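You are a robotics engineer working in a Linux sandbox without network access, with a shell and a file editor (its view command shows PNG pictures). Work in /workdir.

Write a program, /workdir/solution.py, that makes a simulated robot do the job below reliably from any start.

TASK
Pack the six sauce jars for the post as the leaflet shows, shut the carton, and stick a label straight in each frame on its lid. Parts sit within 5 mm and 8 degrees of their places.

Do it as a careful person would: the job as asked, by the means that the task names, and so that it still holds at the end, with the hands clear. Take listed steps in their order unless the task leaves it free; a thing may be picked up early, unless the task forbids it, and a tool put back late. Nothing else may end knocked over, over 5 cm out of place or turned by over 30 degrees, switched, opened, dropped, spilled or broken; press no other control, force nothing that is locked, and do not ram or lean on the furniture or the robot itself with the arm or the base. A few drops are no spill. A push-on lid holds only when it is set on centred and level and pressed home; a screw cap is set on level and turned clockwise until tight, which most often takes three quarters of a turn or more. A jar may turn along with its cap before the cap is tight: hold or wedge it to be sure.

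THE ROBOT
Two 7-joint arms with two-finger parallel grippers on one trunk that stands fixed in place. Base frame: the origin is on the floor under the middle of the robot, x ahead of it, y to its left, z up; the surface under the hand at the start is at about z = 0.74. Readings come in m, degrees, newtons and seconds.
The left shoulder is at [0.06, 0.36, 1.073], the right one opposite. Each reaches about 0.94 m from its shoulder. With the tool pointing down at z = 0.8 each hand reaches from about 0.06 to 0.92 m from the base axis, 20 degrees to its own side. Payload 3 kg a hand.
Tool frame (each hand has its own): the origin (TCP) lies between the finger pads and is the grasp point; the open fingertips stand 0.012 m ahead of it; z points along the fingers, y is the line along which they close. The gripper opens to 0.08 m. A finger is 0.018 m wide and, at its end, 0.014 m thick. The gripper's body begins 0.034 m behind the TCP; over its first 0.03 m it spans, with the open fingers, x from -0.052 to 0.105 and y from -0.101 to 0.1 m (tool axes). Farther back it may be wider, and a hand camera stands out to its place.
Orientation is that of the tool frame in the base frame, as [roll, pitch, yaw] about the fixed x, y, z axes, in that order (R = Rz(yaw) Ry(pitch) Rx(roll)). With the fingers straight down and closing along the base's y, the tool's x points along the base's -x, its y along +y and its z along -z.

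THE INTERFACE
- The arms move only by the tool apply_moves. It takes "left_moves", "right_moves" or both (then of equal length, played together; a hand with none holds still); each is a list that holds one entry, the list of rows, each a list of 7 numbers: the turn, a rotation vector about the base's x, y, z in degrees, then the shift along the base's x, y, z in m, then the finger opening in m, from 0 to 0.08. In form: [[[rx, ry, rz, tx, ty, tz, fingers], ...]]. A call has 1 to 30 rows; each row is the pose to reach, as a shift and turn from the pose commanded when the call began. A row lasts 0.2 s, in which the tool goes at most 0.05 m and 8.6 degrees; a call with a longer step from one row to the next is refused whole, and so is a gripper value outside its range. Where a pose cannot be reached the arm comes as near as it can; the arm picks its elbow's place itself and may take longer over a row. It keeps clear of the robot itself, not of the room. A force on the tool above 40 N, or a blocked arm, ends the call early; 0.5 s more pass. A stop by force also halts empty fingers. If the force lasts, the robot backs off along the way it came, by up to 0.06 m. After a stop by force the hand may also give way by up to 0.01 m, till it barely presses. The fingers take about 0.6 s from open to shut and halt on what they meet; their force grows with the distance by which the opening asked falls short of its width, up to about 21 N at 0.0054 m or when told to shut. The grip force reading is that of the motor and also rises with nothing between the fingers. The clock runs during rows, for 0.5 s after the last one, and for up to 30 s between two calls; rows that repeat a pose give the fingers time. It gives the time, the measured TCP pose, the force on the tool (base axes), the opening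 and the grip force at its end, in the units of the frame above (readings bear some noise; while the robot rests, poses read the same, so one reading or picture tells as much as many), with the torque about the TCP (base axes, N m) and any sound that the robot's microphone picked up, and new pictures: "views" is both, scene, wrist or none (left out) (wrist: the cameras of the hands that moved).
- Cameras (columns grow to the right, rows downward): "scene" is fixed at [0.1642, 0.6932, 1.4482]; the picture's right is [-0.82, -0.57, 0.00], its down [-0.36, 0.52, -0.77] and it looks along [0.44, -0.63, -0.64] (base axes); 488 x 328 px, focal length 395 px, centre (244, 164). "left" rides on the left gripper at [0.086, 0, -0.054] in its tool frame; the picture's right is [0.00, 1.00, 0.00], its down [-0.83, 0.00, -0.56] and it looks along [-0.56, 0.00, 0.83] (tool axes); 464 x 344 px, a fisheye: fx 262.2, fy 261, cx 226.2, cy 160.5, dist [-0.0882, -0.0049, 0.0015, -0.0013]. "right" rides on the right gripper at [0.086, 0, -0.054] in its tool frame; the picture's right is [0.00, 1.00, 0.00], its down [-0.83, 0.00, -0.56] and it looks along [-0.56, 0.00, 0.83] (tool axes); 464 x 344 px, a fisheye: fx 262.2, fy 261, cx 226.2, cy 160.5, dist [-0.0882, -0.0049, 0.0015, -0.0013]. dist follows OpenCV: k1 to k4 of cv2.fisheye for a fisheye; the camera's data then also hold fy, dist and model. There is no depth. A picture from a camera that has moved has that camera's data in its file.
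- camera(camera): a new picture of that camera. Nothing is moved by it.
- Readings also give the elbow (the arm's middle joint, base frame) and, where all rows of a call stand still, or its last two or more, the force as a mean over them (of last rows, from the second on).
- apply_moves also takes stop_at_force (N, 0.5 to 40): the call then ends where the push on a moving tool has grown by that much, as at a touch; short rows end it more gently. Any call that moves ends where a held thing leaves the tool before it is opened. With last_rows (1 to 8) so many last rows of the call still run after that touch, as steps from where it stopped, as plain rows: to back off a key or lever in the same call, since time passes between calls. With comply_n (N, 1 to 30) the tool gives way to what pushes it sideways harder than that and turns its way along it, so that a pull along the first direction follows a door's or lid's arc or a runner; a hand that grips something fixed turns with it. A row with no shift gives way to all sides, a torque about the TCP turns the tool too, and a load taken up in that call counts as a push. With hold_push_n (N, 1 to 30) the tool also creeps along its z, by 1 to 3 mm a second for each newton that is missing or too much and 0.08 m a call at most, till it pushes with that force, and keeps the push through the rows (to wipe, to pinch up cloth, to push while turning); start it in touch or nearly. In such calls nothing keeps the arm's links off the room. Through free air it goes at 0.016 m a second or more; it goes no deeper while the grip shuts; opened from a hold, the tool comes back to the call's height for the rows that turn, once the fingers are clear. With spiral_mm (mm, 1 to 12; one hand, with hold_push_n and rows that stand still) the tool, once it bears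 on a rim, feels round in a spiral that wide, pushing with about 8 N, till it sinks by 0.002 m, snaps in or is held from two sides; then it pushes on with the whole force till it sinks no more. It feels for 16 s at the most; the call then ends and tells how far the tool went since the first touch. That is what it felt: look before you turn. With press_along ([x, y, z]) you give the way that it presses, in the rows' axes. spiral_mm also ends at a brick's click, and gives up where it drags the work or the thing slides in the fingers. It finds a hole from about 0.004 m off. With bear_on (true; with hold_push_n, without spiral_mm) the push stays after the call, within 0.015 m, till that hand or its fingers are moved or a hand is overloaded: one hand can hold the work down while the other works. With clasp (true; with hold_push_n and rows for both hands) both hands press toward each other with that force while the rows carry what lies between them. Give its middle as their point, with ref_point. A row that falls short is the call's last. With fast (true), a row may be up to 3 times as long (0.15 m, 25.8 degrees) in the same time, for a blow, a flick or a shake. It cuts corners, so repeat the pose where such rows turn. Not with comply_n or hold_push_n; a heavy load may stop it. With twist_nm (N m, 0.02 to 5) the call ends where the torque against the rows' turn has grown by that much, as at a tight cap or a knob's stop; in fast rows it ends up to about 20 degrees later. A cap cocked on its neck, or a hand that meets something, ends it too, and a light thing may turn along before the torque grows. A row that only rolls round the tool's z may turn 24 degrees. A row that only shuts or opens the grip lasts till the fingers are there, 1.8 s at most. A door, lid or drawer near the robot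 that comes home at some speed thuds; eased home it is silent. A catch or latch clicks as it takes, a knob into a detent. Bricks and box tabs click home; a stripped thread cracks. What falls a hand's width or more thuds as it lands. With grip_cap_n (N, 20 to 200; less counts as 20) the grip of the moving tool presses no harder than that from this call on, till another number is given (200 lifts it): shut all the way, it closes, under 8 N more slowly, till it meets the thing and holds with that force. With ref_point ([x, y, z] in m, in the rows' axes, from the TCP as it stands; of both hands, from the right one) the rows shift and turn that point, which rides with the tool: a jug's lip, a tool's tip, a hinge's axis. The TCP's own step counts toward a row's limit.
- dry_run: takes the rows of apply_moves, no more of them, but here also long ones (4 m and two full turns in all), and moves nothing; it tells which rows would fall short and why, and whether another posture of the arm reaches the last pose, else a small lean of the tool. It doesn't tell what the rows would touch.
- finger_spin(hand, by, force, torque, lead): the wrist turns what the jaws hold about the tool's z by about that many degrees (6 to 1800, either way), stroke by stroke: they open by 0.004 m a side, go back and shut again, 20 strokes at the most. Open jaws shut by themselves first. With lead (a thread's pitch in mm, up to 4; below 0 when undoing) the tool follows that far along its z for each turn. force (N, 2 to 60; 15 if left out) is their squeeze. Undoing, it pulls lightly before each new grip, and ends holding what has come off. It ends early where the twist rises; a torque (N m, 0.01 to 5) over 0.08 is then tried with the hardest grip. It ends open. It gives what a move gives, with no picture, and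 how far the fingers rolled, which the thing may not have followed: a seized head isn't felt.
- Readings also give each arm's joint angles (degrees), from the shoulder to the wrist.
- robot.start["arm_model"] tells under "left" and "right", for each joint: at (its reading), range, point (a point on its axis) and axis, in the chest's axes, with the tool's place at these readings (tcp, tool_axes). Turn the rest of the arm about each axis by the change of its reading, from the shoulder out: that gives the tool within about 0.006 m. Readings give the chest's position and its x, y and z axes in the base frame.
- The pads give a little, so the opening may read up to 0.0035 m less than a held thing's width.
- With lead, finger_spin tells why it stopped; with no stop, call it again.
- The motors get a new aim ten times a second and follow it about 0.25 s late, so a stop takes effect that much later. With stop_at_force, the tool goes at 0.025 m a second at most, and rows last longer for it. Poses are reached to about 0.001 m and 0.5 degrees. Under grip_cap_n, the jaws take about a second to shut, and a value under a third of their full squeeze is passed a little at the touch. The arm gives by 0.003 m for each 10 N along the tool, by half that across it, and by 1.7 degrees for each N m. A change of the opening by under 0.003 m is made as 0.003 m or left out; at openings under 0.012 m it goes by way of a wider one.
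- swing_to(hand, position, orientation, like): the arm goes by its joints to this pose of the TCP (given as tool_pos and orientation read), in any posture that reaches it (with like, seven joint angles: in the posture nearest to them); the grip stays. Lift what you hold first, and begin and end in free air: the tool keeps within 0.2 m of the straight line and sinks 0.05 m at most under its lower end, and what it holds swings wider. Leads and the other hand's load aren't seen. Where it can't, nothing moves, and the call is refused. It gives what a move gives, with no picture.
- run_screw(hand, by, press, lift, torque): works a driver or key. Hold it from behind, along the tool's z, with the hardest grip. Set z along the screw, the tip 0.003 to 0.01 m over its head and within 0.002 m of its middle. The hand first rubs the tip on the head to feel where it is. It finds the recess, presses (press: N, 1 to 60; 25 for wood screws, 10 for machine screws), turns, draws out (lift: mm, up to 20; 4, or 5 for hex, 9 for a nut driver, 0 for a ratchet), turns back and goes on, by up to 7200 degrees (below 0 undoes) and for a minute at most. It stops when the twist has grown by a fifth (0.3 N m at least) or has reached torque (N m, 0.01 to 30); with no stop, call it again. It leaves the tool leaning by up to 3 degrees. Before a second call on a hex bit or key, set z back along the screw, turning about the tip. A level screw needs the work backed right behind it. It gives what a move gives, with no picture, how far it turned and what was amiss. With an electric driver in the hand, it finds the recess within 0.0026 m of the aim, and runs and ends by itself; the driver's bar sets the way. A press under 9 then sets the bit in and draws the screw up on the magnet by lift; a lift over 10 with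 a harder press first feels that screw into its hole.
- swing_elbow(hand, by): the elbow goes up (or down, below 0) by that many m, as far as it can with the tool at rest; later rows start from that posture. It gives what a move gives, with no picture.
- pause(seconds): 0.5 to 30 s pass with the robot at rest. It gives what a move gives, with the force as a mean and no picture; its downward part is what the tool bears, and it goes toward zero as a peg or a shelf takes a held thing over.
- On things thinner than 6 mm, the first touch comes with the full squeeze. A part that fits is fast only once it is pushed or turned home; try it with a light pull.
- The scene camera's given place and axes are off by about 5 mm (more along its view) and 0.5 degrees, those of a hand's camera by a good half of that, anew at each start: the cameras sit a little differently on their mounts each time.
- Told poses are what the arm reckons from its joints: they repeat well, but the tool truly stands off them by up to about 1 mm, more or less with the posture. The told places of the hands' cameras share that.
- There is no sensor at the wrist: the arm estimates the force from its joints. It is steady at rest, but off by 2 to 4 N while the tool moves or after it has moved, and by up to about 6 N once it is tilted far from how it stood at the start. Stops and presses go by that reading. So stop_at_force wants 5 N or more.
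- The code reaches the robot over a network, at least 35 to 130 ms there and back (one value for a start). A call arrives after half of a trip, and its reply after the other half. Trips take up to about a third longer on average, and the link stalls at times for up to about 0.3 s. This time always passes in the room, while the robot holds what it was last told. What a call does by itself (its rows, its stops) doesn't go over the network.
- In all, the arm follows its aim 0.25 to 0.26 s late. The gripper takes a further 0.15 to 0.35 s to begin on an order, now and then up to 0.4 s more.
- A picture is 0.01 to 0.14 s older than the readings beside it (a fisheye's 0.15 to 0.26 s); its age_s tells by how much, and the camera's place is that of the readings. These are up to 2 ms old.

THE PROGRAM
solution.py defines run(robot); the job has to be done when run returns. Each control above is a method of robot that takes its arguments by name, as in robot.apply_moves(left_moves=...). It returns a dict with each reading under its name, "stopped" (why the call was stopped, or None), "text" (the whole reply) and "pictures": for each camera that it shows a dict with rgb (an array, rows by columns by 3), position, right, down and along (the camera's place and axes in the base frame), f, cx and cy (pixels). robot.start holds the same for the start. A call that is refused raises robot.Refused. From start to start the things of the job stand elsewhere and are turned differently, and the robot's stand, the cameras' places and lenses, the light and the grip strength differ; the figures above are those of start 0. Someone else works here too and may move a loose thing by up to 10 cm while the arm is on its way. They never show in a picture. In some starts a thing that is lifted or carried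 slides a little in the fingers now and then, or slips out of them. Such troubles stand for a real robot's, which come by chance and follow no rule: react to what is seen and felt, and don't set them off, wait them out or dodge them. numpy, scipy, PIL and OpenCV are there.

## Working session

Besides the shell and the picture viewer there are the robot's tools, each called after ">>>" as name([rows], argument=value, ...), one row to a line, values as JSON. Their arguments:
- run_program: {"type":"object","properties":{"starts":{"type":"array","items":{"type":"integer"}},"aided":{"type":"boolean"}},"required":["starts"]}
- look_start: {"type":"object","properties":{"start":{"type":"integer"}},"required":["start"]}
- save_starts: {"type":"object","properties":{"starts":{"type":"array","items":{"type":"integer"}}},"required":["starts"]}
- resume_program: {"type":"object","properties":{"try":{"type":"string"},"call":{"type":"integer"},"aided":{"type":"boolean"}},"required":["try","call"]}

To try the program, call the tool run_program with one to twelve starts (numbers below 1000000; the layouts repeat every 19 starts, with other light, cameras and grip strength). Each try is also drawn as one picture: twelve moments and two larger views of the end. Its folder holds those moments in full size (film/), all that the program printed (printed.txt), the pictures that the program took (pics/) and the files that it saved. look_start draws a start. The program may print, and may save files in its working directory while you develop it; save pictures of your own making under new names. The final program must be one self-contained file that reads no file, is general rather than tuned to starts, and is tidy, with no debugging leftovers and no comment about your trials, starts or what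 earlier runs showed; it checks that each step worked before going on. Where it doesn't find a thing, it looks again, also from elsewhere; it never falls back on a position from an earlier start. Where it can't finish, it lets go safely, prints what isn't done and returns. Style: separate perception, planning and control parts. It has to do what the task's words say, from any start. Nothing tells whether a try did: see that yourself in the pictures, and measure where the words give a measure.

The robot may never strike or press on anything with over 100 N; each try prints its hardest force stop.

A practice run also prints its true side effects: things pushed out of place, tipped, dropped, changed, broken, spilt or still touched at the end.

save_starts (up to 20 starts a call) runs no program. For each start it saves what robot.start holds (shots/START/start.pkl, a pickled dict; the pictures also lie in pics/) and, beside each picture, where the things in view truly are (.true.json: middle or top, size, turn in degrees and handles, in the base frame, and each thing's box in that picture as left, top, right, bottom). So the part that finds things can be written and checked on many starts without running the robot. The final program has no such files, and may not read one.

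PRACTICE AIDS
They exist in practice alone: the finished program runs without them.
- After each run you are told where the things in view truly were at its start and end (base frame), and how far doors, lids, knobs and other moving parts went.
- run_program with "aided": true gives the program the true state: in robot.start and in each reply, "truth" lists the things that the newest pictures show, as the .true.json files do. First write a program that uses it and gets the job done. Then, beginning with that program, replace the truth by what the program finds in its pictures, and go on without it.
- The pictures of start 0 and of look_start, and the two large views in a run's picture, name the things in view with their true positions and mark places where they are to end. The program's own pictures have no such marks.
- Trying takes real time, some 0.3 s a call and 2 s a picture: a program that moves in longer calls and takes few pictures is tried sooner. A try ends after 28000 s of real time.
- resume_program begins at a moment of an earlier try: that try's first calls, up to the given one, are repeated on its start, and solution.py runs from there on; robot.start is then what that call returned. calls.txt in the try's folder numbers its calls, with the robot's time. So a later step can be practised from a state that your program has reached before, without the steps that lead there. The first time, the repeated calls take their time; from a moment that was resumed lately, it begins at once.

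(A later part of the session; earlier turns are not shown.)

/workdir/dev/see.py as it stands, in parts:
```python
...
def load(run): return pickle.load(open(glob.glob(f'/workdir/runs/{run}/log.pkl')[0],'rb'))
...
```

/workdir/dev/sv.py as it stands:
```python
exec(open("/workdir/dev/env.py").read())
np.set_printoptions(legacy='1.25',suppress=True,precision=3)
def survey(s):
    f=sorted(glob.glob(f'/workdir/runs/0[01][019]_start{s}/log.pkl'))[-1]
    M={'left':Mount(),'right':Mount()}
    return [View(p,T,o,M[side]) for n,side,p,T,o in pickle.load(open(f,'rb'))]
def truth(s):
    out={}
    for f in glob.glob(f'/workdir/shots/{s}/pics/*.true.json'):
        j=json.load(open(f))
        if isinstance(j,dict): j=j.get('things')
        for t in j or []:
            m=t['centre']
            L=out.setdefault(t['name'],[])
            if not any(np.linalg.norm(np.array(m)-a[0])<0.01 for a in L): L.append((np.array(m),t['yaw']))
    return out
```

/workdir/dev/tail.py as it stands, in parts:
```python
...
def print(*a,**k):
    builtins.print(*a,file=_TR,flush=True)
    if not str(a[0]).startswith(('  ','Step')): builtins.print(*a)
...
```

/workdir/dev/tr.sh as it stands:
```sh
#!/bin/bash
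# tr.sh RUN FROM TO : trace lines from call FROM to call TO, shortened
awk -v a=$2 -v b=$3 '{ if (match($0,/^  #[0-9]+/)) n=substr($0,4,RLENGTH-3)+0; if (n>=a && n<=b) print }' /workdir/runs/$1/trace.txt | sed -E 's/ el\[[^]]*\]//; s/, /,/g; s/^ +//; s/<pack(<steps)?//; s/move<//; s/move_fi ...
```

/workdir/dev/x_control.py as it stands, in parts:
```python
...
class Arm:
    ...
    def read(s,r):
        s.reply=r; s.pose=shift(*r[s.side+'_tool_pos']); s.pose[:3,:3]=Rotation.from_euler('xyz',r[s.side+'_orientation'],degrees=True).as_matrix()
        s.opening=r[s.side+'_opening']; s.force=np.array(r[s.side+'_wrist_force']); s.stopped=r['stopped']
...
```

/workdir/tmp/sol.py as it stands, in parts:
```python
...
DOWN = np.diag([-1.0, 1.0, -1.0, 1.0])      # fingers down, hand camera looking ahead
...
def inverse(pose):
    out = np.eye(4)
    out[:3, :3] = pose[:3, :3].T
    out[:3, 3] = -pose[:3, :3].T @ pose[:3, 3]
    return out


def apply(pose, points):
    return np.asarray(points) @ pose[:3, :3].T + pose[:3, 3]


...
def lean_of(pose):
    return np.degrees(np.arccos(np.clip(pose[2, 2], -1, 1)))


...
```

```bash
cd /workdir; cat > dev/held.py <<'EOF'
# held.py RUN... : true place of the held thing in the tool frame, per picture
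import sys
exec(open('dev/see.py').read())
for run in sys.argv[1:]:
    L=load(run); last=None
    for i,(n,side,p,T,o,m,ths,tr) in enumerate(L):
        if n.startswith('watch'): continue
        for th in ths:
            if len(th)>2 and th[2]:
                name={'lid':'carton lid'}.get(th[0],th[0]); c=[t for t in tr or [] if t['name']==name and 'centre' in t]
                if not c: continue
                t=min(c,key=lambda t:np.linalg.norm(np.array(t['centre'])-T[:3,3]))
                loc=apply(inverse(T),np.array(t['centre']))*1000
                if last is None or last[0]!=name or np.abs(loc-last[1]).max()>1.4:
                    print(run,i,name,np.round(loc,1),'tilt',t.get('tilt'),'tool lean %.1f'%lean_of(T@DOWN),'op',o); last=name,loc
EOF
python3 dev/held.py 015_start1 015_start5 015_start13; dev/tr.sh 015_start1 150 242 | grep -v -E "PIC|refit_held carton" | cut -c1-175 | head -60
```

```text
015_start1 14 foam pad [1.2 0.4 9.8] tilt 0 tool lean 0.4 op 0.0228
015_start1 26 long divider [-49.1  -0.   16.3] tilt 1 tool lean 0.2 op 0.0023
015_start1 41 short divider [-27.6   0.8  17.2] tilt 1 tool lean 0.2 op 0.0023
015_start1 49 short divider [-30.5   0.4   9.5] tilt 14 tool lean 0.7 op 0.0023
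015_start1 59 short divider [28.8 -0.6 12.2] tilt 0 tool lean 0.0 op 0.0023
015_start1 75 net sleeve [ 0.8 -0.3 26.6] tilt 0 tool lean 0.0 op 0.0445
015_start5 17 foam pad [-0.7 -0.7  8.4] tilt 0 tool lean 0.1 op 0.0229
015_start5 27 long divider [50.4 -0.2 18.9] tilt 0 tool lean 0.2 op 0.0022
015_start5 45 long divider [52.3 -0.1 10.3] tilt 10 tool lean 0.1 op 0.0022
015_start5 53 long divider [52.6  0.4  1.6] tilt 11 tool lean 9.3 op 0.0022
015_start5 59 long divider [51.3 -0.2 -5.8] tilt 9 tool lean 19.8 op 0.0022
015_start13 14 foam pad [-0.1 -0.4  8.3] tilt 0 tool lean 0.1 op 0.0231
015_start13 24 long divider [68.1  0.3 12.5] tilt 0 tool lean 0.1 op 0.0021
015_start13 38 short divider [26.6  0.3 15.8] tilt 4 tool lean 0.2 op 0.0021
#150 t236.9 l aim_at<insert n3 [633.1 -38.5 847.8 | 180 1.1 88.2] e[0.2,0.3,-0.4] F[0.7,-0.7,0.3] op0.0023 gf31.8 
refit_held short sup 0.83/36 [633.9 -13.1 816.6 | 0.3 -3.0 -91.6] moved [0.6 -0.1 -1.0 | 0.1 -3.0 0] TRUE-est [0.1,2.2,1.4] yaw -0.4
misfit short aim_at<insert aside 0.5 high 65.8 lean 3.0 [0 0.3 62.6 | 0.3 -3.0 -0.2]
#153 t238.6 l aim_at<insert n4 [633.0 -40.5 847.7 | 180 -1.8 88.2] e[0,-0.4,-0.1] F[0.7,0.4,1.6] op0.0023 gf31.7 
refit_held short sup 0.76/37 [633.8 -12.3 819.1 | 0 3.2 -91.6] moved [-1.2 0 1.3 | 0 3.3 0] TRUE-est [0.2,2.2,-0.1] yaw -0.4
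misfit short aim_at<insert aside 0.7 high 68.5 lean 3.2 [-0.6 0.1 65.1 | 0 3.2 -0.2]
#156 t240.9 l aim_at<insert n7 [633.0 -39.2 822.9 | 180 1.3 88.4] e[-0.1,0.3,-0.2] F[0.6,0.4,0.8] op0.0023 gf32.2 
refit_held short sup 0.97/33 [633.8 -12.6 792.7 | 0.2 -0.8 -91.4] moved [0 0.1 -0.2 | 0 -0.9 0] TRUE-est [0.2,1.3,0.3] yaw -0.6
misfit short aim_at<insert aside 0.7 high 39.6 lean 0.9 [-0.6 0.1 38.7 | 0.2 -0.8 0]
#159 t244.2 l insert n12 [633.2 -39.9 811.8 | 180 0.6 88.4] e[0.2,0.4,0] F[1.1,0.1,1.2] op0.0023 gf31.9 
#160 t246.8 l insert n10 [633.0 -40.1 788.6 | 180 0.6 88.4] e[0,0.2,-0.2] F[0.5,0,1.2] op0.0023 gf31.9 
#161 t248.9 l insert n8 [632.9 -40.4 782.2 | 180 0.4 88.4] e[-0.1,-0.1,0.4] F[1.3,-1.1,2.7] op0.0023 gf31.9 
#162 t250.3 l set_fingers<let_go n2 [632.7 -40.4 781.9 | 180 0.4 88.4] e[-0.3,-0.1,0] F[1.4,-0.6,0.5] op0.0182 gf0.0 
#163 t252.2 l insert n7 [632.6 -40.6 801.8 | 180 0.4 88.4] e[-0.3,-0.3,-0.1] F[0.9,0.1,0.4] op0.0182 gf0.1 
#164 t253.8 l insert n5 [632.6 -40.7 851.7 | 180 0.4 88.4] e[-0.2,-0.3,-0.2] F[0.9,-0.1,1.0] op0.0182 gf0.0 
refit_held short sup 0.86/80 [633.9 -12.9 755.4 | 0.3 -0.4 -91.6] moved [-0.3 0.1 1.4 | 0.3 -0.4 -0.2] TRUE-est [0.2,0.8,-1.4] yaw -0.4
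misfit short check_seat<g aside 0.2 high 1.8 lean 0.5 [-0.1 0 1.4 | 0.3 -0.4 -0.1]
Step: the sleeves.
STATE after call 166: pack sleeve
#167 t261.5 l travel<rest n23 [419.7 500.1 1039.9 | 180 0 -179.8] e[-0.3,0.1,-0.1] F[1.8,-1.8,0.7] op0.0802 gf0.0 
#168 t264.9 r travel<pick n14 [734.8 -135.8 864.9 | 180 0 -104.9] e[0,-0.4,-0.1] F[-0.4,-0.2,-0.3] op0.068 gf0.0 
confirm sleeve -> True sup 0.90/67 [736.7 -133.5 740.0 | 0 0 0.6] moved [1.8 1.8 0 | 0 0.0 0.4] TRUE-est [0.3,-1.5,0] yaw 0.0
#170 t268.9 r pick n6 [736.4 -133.6 817.7 | 180 -0.1 -104.4] e[-0.3,-0.1,-0.3] F[-0.4,-0.2,1.1] op0.068 gf0.1 
confirm sleeve -> True sup 0.66/67 [736.7 -134.3 740.0 | 0 0 76.4] moved [-0.7 -0.2 0 | 0 0 0.7] TRUE-est [0.3,-0.7,0] yaw 0.0
confirm sleeve -> True sup 0.73/134 [736.7 -133.9 740.0 | 0 0 77.8] moved [0.4 0.1 0 | 0 0 1.4] TRUE-est [0.3,-1.1,0] yaw 0.0
#172 t271.6 r pick n10 [737.1 -134.0 789.9 | 180 -0.1 -102.2] e[0.4,-0.1,-0.1] F[0.3,-0.6,2.0] op0.068 gf0.0 
#173 t272.9 r set_fingers<pick n2 [737.0 -133.8 791.0 | 180 -0.1 -102.2] e[0.2,0.1,1.0] F[-0.2,-1.0,2.1] op0.0433 gf3.7 ['stopped in row 2 (right hand): the held thing left th
#174 t274.4 r set_fingers<pick n2 [736.9 -133.9 790.3 | 180 -0.1 -102.2] e[0.1,0,0.3] F[0.7,-1.2,2.1] op0.0445 gf3.6 
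#175 t276.3 r pick n7 [736.6 -133.9 809.5 | 180 -0.1 -102.2] e[-0.2,0,-0.6] F[0.9,-0.2,-0.8] op0.0445 gf2.8 
#176 t281.0 r travel<insert n20 [727.8 -46.7 867.6 | 180 0 178.5] e[0.2,0.2,-0.4] F[-0.1,-1.5,-0.1] op0.0445 gf3.3 
confirm carton -> True sup 0.99/74 [664.5 -12.3 740.0 | 0 0.0 178.5] moved [0.9 -1.5 0 | 0 0 -0.1] TRUE-est [0.5,-0.7,0] yaw -0.5
#178 t282.4 r aim_at<insert n3 [726.9 -46.2 867.6 | 180 0 178.5] e[0.3,-0.7,-0.4] F[0.2,-1.6,0.1] op0.0445 gf2.7 
refit_held sleeve sup 0.70/47 [725.5 -45.7 818.2 | -0.2 0 -1.5] moved [-1.4 0.4 0.6 | -0.2 0 0] TRUE-est [0.5,-0.3,-1.2] yaw 0.0
misfit sleeve aim_at<insert aside 1.7 high 64.2 lean 0.2 [-1.7 -0.1 64.2 | -0.2 0 0.1]
#180 t284.3 r aim_at<insert n3 [728.5 -46.1 867.2 | 180 0 178.5] e[-0.2,0.2,-0.2] F[0.5,-0.8,-0.4] op0.0445 gf3.0 
refit_held sleeve sup 0.70/46 [726.6 -45.2 818.0 | 0.2 0 -1.5] moved [-0.5 0.5 0.3 | 0.4 0.1 0] TRUE-est [0.4,-0.8,-1.0] yaw 0.0
misfit sleeve aim_at<insert aside 0.6 high 64.0 lean 0.2 [-0.4 0.3 64.0 | 0.2 0 0.2]
#182 t287.2 r aim_at<insert n8 [728.9 -46.2 842.5 | 180 0 178.5] e[0,0.1,0.3] F[-0.3,0.7,0.7] op0.0445 gf2.5 
refit_held sleeve sup 0.77/47 [727.4 -45.3 792.7 | 0.3 0.1 -1.5] moved [0.3 -0.1 -0.6 | 0.1 0 0.0] TRUE-est [0.6,-0.6,-0.7] yaw 0.0
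misfit sleeve aim_at<insert aside 0.5 high 38.7 lean 0.3 [0.5 0.1 38.7 | 0.3 0.1 0.1]
#184 t290.1 r insert n11 [728.4 -46.0 832.1 | 180 0 178.5] e[0.1,0,0.3] F[0.6,-0.8,0.7] op0.0445 gf2.8 
#185 t292.6 r insert n10 [727.8 -46.3 808.9 | -179.6 0.1 178.5] e[-0.5,-0.3,0.1] F[-0.5,0.8,1.1] op0.0445 gf3.0 
#186 t294.8 r insert n8 [728.4 -46.2 802.9 | 180 0.2 178.4] e[0.1,-0.2,1.1] F[0.3,-0.5,2.3] op0.0445 gf3.2 
#187 t296.0 r set_fingers<let_go n2 [728.5 -46.2 801.7 | 180 0.1 178.5] e[0.1,-0.1,-0.4] F[-0.4,0.2,0.2] op0.0604 gf0.1 
#188 t297.9 r insert n7 [728.6 -46.1 821.4 | 180 0.2 178.4] e[0.2,0,-0.6] F[0.7,-0.5,-0.4] op0.0604 gf0.0 
#189 t299.5 r insert n5 [728.4 -46.4 871.3 | -179.6 0.1 178.5] e[-0.1,-0.3,-0.5] F[-0.7,0.5,0.1] op0.0604 gf0.0 
refit_held sleeve sup 0.90/62 [727.9 -45.0 754.6 | 0.3 -0.3 -1.6] moved [1.1 0.4 0.6 | 0.3 -0.3 0] TRUE-est [0.2,-0.9,-0.6] yaw 0.0
misfit sleeve check_seat<g aside 1.1 high 0.6 lean 0.4 [1.0 0.4 0.6 | 0.3 -0.3 0]
STATE after call 190: pack sleeve
#191 t305.1 r travel<pick n11 [475.4 -162.9 864.5 | 180 0 -149.9] e[0,0.3,-0.5] F[0.2,-0.2,0.5] op0.0684 gf0.0 
confirm sleeve -> True sup 0.91/67 [477.6 -162.1 740.0 | 0 0 0.3] moved [2.3 1.1 0 | 0 0 0] TRUE-est [-0.6,-0.9,0] yaw 0.0
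#193 t309.7 r pick n6 [477.6 -162.4 817.9 | 180 0.1 -149.9] e[0,-0.3,-0.1] F[0.4,-0.4,1.2] op0.0684 gf0.0 
confirm sleeve -> True sup 0.88/67 [477.6 -161.7 740.0 | 0 0.0 30.5] moved [0.1 0.4 0 | 0 0.0 0.2] TRUE-est [-0.6,-1.3,0] yaw 0.0
confirm sleeve -> True sup 0.87/134 [477.5 -162.0 740.0 | 0 0.0 30.7] moved [-0.1 -0.2 0 | 0 0.0 0.2] TRUE-est [-0.5,-1.0,0] yaw 0.0
#195 t312.2 r pick n9 [477.4 -162.4 790.5 | 180 0.1 -149.4] e[-0.1,-0.4,0.5] F[0.4,-0.1,1.3] op0.0684 gf0.1 
#196 t313.6 r set_fingers<pick n2 [477.5 -162.2 791.1 | 180 0.1 -149.4] e[0,-0.1,0.9] F[0,-0.2,3.9] op0.0433 gf4.3 
#197 t316.0 r pick n7 [477.8 -162.0 809.9 | 180 -0.1 -149.4] e[0.3,0.1,-0.5] F[0.6,0,-1.0] op0.0448 gf0.0 
Trying again: the sleeve slipped out of the fingers.
#198 t317.4 r set_fingers<back_off n2 [477.8 -162.0 810.0 | 180 -0.1 -149.4] e[0.2,0.1,-0.3] F[0.6,0,-1.0] op0.0589 gf0.2 
#199 t320.6 r back_off n13 [477.4 -161.8 865.0 | 180 -0.1 -149.5] e[-0.4,0.2,0] F[0,-0.2,0.2] op0.0589 gf0.0 
```

```bash
cd /workdir; dev/tr.sh 015_start1 200 242 | grep -v -E "PIC|carton|back_off" | cut -c1-175 | head -50; dev/tr.sh 015_start1 108 128 | grep -v -E "PIC|carton|back_off" | cut -c1-175
```

```text
#200 t324.4 r travel<pick n3 [477.4 -161.8 865.0 | 180 -0.1 -149.5] e[-0.4,0.3,0] F[0.1,-0.3,0] op0.068 gf0.1 
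confirm sleeve -> True sup 0.85/67 [477.9 -161.3 740.0 | 0 0.0 30.8] moved [0.5 0.6 0 | 0 0.0 0.2] TRUE-est [0.1,-0.7,0] yaw 0.0
#202 t329.1 r pick n6 [477.3 -161.3 817.6 | 180 -0.1 -149.4] e[-0.6,0,-0.4] F[0.1,0,0.8] op0.068 gf0.1 
confirm sleeve -> True sup 0.82/67 [477.8 -161.4 740.0 | 0 0.0 31.0] moved [-0.1 0 0.0 | 0 0.0 0.2] TRUE-est [0.2,-0.6,0] yaw 0.0
confirm sleeve -> True sup 0.81/134 [477.8 -161.4 740.0 | 0 0.0 31.4] moved [0 0 0 | 0 0.0 0.4] TRUE-est [0.2,-0.6,0] yaw 0.0
#204 t331.6 r pick n9 [478.0 -161.0 790.1 | 180 -0.1 -148.6] e[0.2,0.4,0.1] F[-0.5,0.1,1.1] op0.068 gf0.1 
#205 t332.8 r set_fingers<pick n2 [478.2 -160.7 791.1 | 180 -0.1 -148.6] e[0.3,0.6,1.1] F[-0.8,-0.1,2.0] op0.0426 gf4.9 ['stopped in row 2 (right hand): the held thing left th
#206 t334.4 r set_fingers<pick n2 [478.0 -160.8 790.7 | 180 -0.1 -148.6] e[0.1,0.5,0.7] F[-0.1,0.2,0.9] op0.0388 gf12.1 
Trying again: the fingers did not get hold of the sleeve.
#209 t343.9 r travel<pick n5 [478.5 -161.8 865.1 | 180 -0.1 -148.5] e[0.7,-0.4,0.1] F[0.8,-0.6,-0.9] op0.068 gf0.0 
confirm sleeve -> True sup 0.85/67 [477.1 -160.9 740.0 | 0 0.0 31.7] moved [-0.4 0.8 0 | 0 0 0.3] TRUE-est [-0.1,-1.1,0] yaw 0.0
#211 t348.5 r pick n6 [476.9 -161.9 818.4 | 180 -0.1 -148.5] e[-0.2,-1.0,0.4] F[0,-0.3,0.4] op0.068 gf0.1 
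confirm sleeve -> True sup 0.82/67 [477.1 -160.8 740.0 | 0 0.0 32.0] moved [0.1 0.1 0 | 0 0.0 0.3] TRUE-est [-0.1,-1.2,0] yaw 0.0
confirm sleeve -> True sup 0.84/134 [477.1 -160.8 740.0 | 0 0.0 32.5] moved [0 0 0 | 0 0 0.5] TRUE-est [-0.1,-1.2,0] yaw 0.0
#213 t351.0 r pick n9 [476.6 -160.9 789.9 | 180 -0.1 -147.5] e[-0.5,-0.1,-0.1] F[0.9,-0.2,-0.2] op0.068 gf0.0 
#214 t352.2 r set_fingers<pick n2 [476.7 -160.9 791.5 | 180 0.1 -147.5] e[-0.2,0,1.5] F[0.9,-0.5,2.0] op0.0391 gf11.4 ['stopped in row 2 (right hand): the held thing left the 
#215 t353.7 r set_fingers<pick n2 [476.4 -161.1 790.5 | 180 0.1 -147.6] e[-0.5,-0.2,0.5] F[0,-0.2,2.7] op0.0403 gf15.6 
#216 t356.2 r pick n7 [476.6 -160.8 809.8 | 180 -0.1 -147.6] e[-0.2,0.1,-0.3] F[-0.2,-1.1,-0.7] op0.0452 gf0.1 
Trying again: the sleeve slipped out of the fingers.
#219 t364.6 r travel<pick n3 [476.6 -160.9 864.8 | 180 -0.1 -147.6] e[0.1,-0.1,-0.2] F[1.1,-0.5,-0.5] op0.0684 gf0.1 
confirm sleeve -> True sup 0.82/67 [476.7 -160.2 740.0 | 0 0.0 32.5] moved [0.5 0.5 0 | 0 0.0 0.1] TRUE-est [0.3,-0.8,0] yaw 0.0
#221 t369.2 r pick n6 [476.9 -159.8 818.0 | 180 -0.1 -147.6] e[0.2,0.4,0] F[0.4,-0.6,0.5] op0.0684 gf0.0 
confirm sleeve -> True sup 0.85/67 [476.5 -160.2 740.0 | 0 0.0 33.1] moved [-0.2 0.1 0 | 0 0.0 0.5] TRUE-est [0.5,-0.8,0] yaw 0.0
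confirm sleeve -> True sup 0.86/134 [476.5 -160.2 740.0 | 0 0.0 33.7] moved [0 0 0 | 0 0.0 0.7] TRUE-est [0.5,-0.8,0] yaw 0.0
#223 t371.7 r pick n9 [476.5 -160.0 790.0 | 180 -0.1 -146.2] e[0,0.2,0] F[0.6,-0.2,1.0] op0.0684 gf0.1 
#224 t373.1 r set_fingers<pick n2 [476.4 -160.0 790.8 | 180 -0.1 -146.3] e[-0.1,0.2,0.8] F[0.6,0.2,2.8] op0.0433 gf3.8 ['stopped in row 2 (right hand): the held thing left the
#225 t374.1 r set_fingers<pick n2 [476.3 -160.1 790.8 | 180 -0.1 -146.3] e[-0.2,0.1,0.8] F[0,-0.6,3.4] op0.0433 gf3.3 
#226 t376.0 r pick n7 [476.6 -160.2 810.0 | 180 -0.1 -146.3] e[0.1,-0.1,-0.2] F[-0.4,0.7,-1.0] op0.0433 gf3.7 
#227 t380.6 r travel<insert n19 [729.2 17.2 867.7 | 180 0.2 -91.5] e[0.5,-0.5,-0.3] F[-0.2,0.4,0.6] op0.0433 gf3.6 
#229 t382.0 r aim_at<insert n3 [728.2 17.9 868.0 | 180 0.2 -91.5] e[-0.4,0.2,0] F[-0.3,-0.2,0.4] op0.0433 gf3.5 
refit_held sleeve sup 0.47/47 [728.2 18.1 818.0 | 0 -0.2 88.5] moved [0 0.0 0 | 0 0.0 0] TRUE-est [-0.2,-1.0,-1.0] yaw 0.0
Trying again: the sleeve cannot be seen over its place.
#232 t385.9 r travel<insert n5 [728.1 17.6 867.7 | 180 0.2 -91.5] e[-0.5,-0.1,-0.3] F[1.7,-0.3,-0.7] op0.0433 gf3.4 
#234 t387.4 r aim_at<insert n3 [728.6 17.5 868.0 | 180 0.2 -91.5] e[0,-0.1,0] F[0.3,-0.3,0.1] op0.0433 gf3.1 
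refit_held sleeve sup 0.47/47 [728.6 17.7 818.0 | 0 -0.2 88.5] moved [0 0.0 0 | 0 0.0 0] TRUE-est [0.4,-0.6,-1.0] yaw 0.0
Trying again: the sleeve cannot be seen over its place.
Not done: the sleeves and what follows,as the net sleeve could not be put in its place.
#238 t395.3 r travel<withdraw n18 [476.9 -160.3 829.8 | 180 -0.3 -146.2] e[0.4,-0.1,-0.2] F[0,0.1,0.4] op0.0433 gf3.4 
#239 t398.0 r withdraw<run n11 [476.9 -159.5 789.7 | 180 -0.3 -146.2] e[0.4,0.7,1.7] F[0.3,-1.1,1.4] op0.0433 gf3.3 ["stopped in row 11 (right hand): the force on the tool cha
#240 t399.4 r set_fingers<let_go n2 [476.8 -159.4 789.7 | 180 -0.2 -146.2] e[-0.1,0.1,0] F[0.3,-1.1,1.5] op0.0574 gf0.1 
#242 t407.3 r travel<rest n16 [419.4 -460.1 1040.2 | 180 0.1 180.0] e[-0.6,-0.1,0.2] F[0,0.9,-0.5] op0.0802 gf0.0 
cpu 60.326082056
#108 t178.3 l aim_at<insert n7 [696.9 14.6 825.5 | 179.6 0.5 88.7] e[-0.2,-0.3,-0.4] F[2.3,-0.4,0.3] op0.0023 gf32.1 
refit_held short sup 0.80/40 [696.8 -12.6 792.3 | 0.3 0.5 -91.0] moved [0.1 0.1 -0.3 | 0 0.4 0.1] TRUE-est [-0.7,-1.3,-0.3] yaw 0.0
misfit short aim_at<insert aside 0.5 high 38.8 lean 0.6 [0.5 0.1 38.3 | 0.3 0.5 0.1]
#111 t181.7 l insert n12 [698.2 15.2 816.9 | 180 1.5 88.6] e[1.1,-0.2,1.9] F[-1.1,0,4.6] op0.0023 gf32.0 
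#112 t184.2 l insert n10 [698.6 16.3 796.7 | 180 1.6 88.7] e[1.5,0.9,4.7] F[-0.6,3.3,7.5] op0.0023 gf32.2 
#113 t186.1 l insert n10 [698.1 15.3 796.8 | 179.5 1.0 88.7] e[1.0,-0.1,11.8] F[2.3,0.8,4.3] op0.0023 gf31.8 ["stopped in row 6 (left hand): the force on the tool changed by a
#114 t188.4 l insert n9 [696.6 15.6 827.6 | 180 0.7 88.7] e[-1.5,0.3,-1.4] F[0.6,0.4,1.1] op0.0023 gf31.7 
#115 t189.6 l aim_at<insert n3 [696.3 15.6 825.1 | 180 0.7 88.7] e[-0.8,0.2,-0.9] F[0.1,-0.6,0] op0.0023 gf31.9 
refit_held short sup 0.69/42 [696.0 -17.7 798.8 | -0.1 -12.4 -90.9] moved [5.9 0.1 6.8 | -0.1 -12.7 0.2] TRUE-est [-0.1,-1.0,0.6] yaw -0.1
misfit short aim_at<insert aside 4.7 high 57.9 lean 12.4 [3.1 -0.7 44.8 | -0.1 -12.4 0.5]
#118 t193.7 l aim_at<insert n9 [696.1 12.0 825.0 | -179.6 -11.9 88.0] e[-1.1,-0.3,-0.8] F[-0.1,-0.5,0.5] op0.0023 gf31.4 
refit_held short sup 0.64/42 [695.4 -15.5 792.4 | -0.4 -1.1 -91.4] moved [0.8 0 0.3 | 0 -1.3 0] TRUE-est [-0.5,-0.8,-0.4] yaw -0.6
misfit short aim_at<insert aside 2.0 high 39.5 lean 1.1 [1.4 -1.4 38.4 | -0.4 -1.1 0]
#121 t196.4 l aim_at<insert n3 [696.9 12.4 825.1 | 180 -12.9 88.0] e[-0.4,-0.4,-1.0] F[0,-0.3,1.0] op0.0023 gf31.7 
refit_held short sup 0.67/42 [696.3 -14.2 792.0 | -0.3 0.4 -91.3] moved [-0.3 0 0 | 0 0.4 0.2] TRUE-est [-0.3,-0.6,0] yaw -0.7
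misfit short aim_at<insert aside 0.6 high 38.4 lean 0.5 [0.3 -0.6 38.0 | -0.3 0.4 0]
#124 t201.0 l insert n12 [696.7 12.8 815.4 | 180 -13.0 88.0] e[-0.6,-0.1,0.5] F[0.9,-0.1,1.4] op0.0023 gf31.8 
#125 t203.5 l insert n10 [696.7 12.7 791.4 | 180 -12.6 88.0] e[-0.6,-0.2,-0.5] F[0.4,-0.6,0.7] op0.0023 gf32.5 
#126 t205.7 l insert n8 [697.5 12.8 786.4 | 180 -12.7 88.1] e[0.2,-0.1,1.5] F[0.1,-1.3,4.8] op0.0023 gf32.2 
#127 t206.9 l set_fingers<let_go n2 [697.4 12.8 784.9 | 180 -12.4 88.2] e[0,0,-0.5] F[1.5,-0.6,1.4] op0.0182 gf0.1 
#128 t208.9 l insert n7 [697.2 13.1 804.9 | 180 -12.4 88.2] e[-0.2,0.3,-0.3] F[1.2,-1.1,-0.2] op0.0182 gf0.1 
```

```bash
cd /workdir; for s in 0 1 5 13; do stat -c '%y %n' runs/015_start$s/{trace.txt,film.png,solution.py} | cut -c12-19,36-; ls runs/015_start$s/pics/*.png | wc -l; done; for s in 0 1 5 13; do stat -c '%y %n' runs/014_start$s/{film.png,solution.py} | cut -c12-19,36-; done; ls -l --time-style=full-iso runs/015_start13/pics/*.png | awk '{print $7,$9}' | cut -c1-8,19- | sed -n '1p;12p;13p;14p;30p;31p;32p;60p;100p;140p'; nproc; ps aux | head -20 | cut -c1-150
```

```text
09:15:52 runs/015_start0/trace.txt
00:00:00 runs/015_start0/film.png
09:11:24 runs/015_start0/solution.py
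31
09:28:17 runs/015_start1/trace.txt
00:00:00 runs/015_start1/film.png
09:11:23 runs/015_start1/solution.py
95
09:24:50 runs/015_start5/trace.txt
00:00:00 runs/015_start5/film.png
09:11:25 runs/015_start5/solution.py
80
09:36:43 runs/015_start13/trace.txt
00:00:00 runs/015_start13/film.png
09:11:24 runs/015_start13/solution.py
167
00:00:00 runs/014_start0/film.png
08:59:55 runs/014_start0/solution.py
00:00:00 runs/014_start1/film.png
08:59:54 runs/014_start1/solution.py
00:00:00 runs/014_start5/film.png
08:59:54 runs/014_start5/solution.py
00:00:00 runs/014_start13/film.png
08:59:57 runs/014_start13/solution.py
00:00:00 runs/015_start13/pics/000_left.png
00:00:00 runs/015_start13/pics/025_right.png
00:00:00 runs/015_start13/pics/030_left.png
00:00:00 runs/015_start13/pics/032_left.png
00:00:00 runs/015_start13/pics/094_left.png
00:00:00 runs/015_start13/pics/095_right.png
00:00:00 runs/015_start13/pics/097_left.png
00:00:00 runs/015_start13/pics/170_left.png
00:00:00 runs/015_start13/pics/261_left.png
00:00:00 runs/015_start13/pics/356_left.png
2
USER       PID %CPU %MEM    VSZ   RSS TTY      STAT START   TIME COMMAND
root         1  0.2  0.3  65340 13172 ?        S<Ll 07:14   0:23 /process_api --firecracker-init --addr 0.0.0.0:2024 --max-ws-buffer-size 32768 --bloc
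root         2  0.0  0.0      0     0 ?        S    07:14   0:00 [kthreadd]
root         3  0.0  0.0      0     0 ?        S    07:14   0:00 [pool_workqueue_release]
root         4  0.0  0.0      0     0 ?        I<   07:14   0:00 [kworker/R-rcu_gp]
root         5  0.0  0.0      0     0 ?        I<   07:14   0:00 [kworker/R-sync_wq]
root         6  0.0  0.0      0     0 ?        I<   07:14   0:00 [kworker/R-kvfree_rcu_reclaim]
root         7  0.0  0.0      0     0 ?        I<   07:14   0:00 [kworker/R-slub_flushwq]
root         8  0.0  0.0      0     0 ?        I<   07:14   0:00 [kworker/R-netns]
root        10  0.0  0.0      0     0 ?        I<   07:14   0:00 [kworker/0:0H-kblockd]
root        13  0.0  0.0      0     0 ?        I<   07:14   0:00 [kworker/R-mm_percpu_wq]
root        14  0.0  0.0      0     0 ?        S    07:14   0:00 [ksoftirqd/0]
root        15  0.0  0.0      0     0 ?        I    07:14   0:00 [rcu_preempt]
root        16  0.0  0.0      0     0 ?        S    07:14   0:00 [rcu_exp_par_gp_kthread_worker/0]
root        17  0.0  0.0      0     0 ?        S    07:14   0:00 [rcu_exp_gp_kthread_worker]
root        18  0.0  0.0      0     0 ?        S    07:14   0:00 [migration/0]
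root        19  0.0  0.0      0     0 ?        I<   07:14   0:00 [kworker/R-vmap_drain]
root        20  0.0  0.0      0     0 ?        I<   07:14   0:00 [kworker/R-vmap_drain_helpers]
root        21  0.0  0.0      0     0 ?        S    07:14   0:00 [cpuhp/0]
root        22  0.0  0.0      0     0 ?        S    07:14   0:00 [cpuhp/1]
```

```bash
cd /workdir; grep -E "^  #(179|183|190|230|194) " runs/015_start1/trace.txt; python3 dev/see.py 015_start1 1.4 76 78 79+ 89 && echo ok
```

```text
  #179 PIC 76 r views<aim_at<insert
  #183 PIC 78 r views<aim_at<insert
  #190 PIC 79 r views<check_seat<pack
  #194 PIC 81 r pick<pack<g
  #230 PIC 89 r views<aim_at<insert
ok
```

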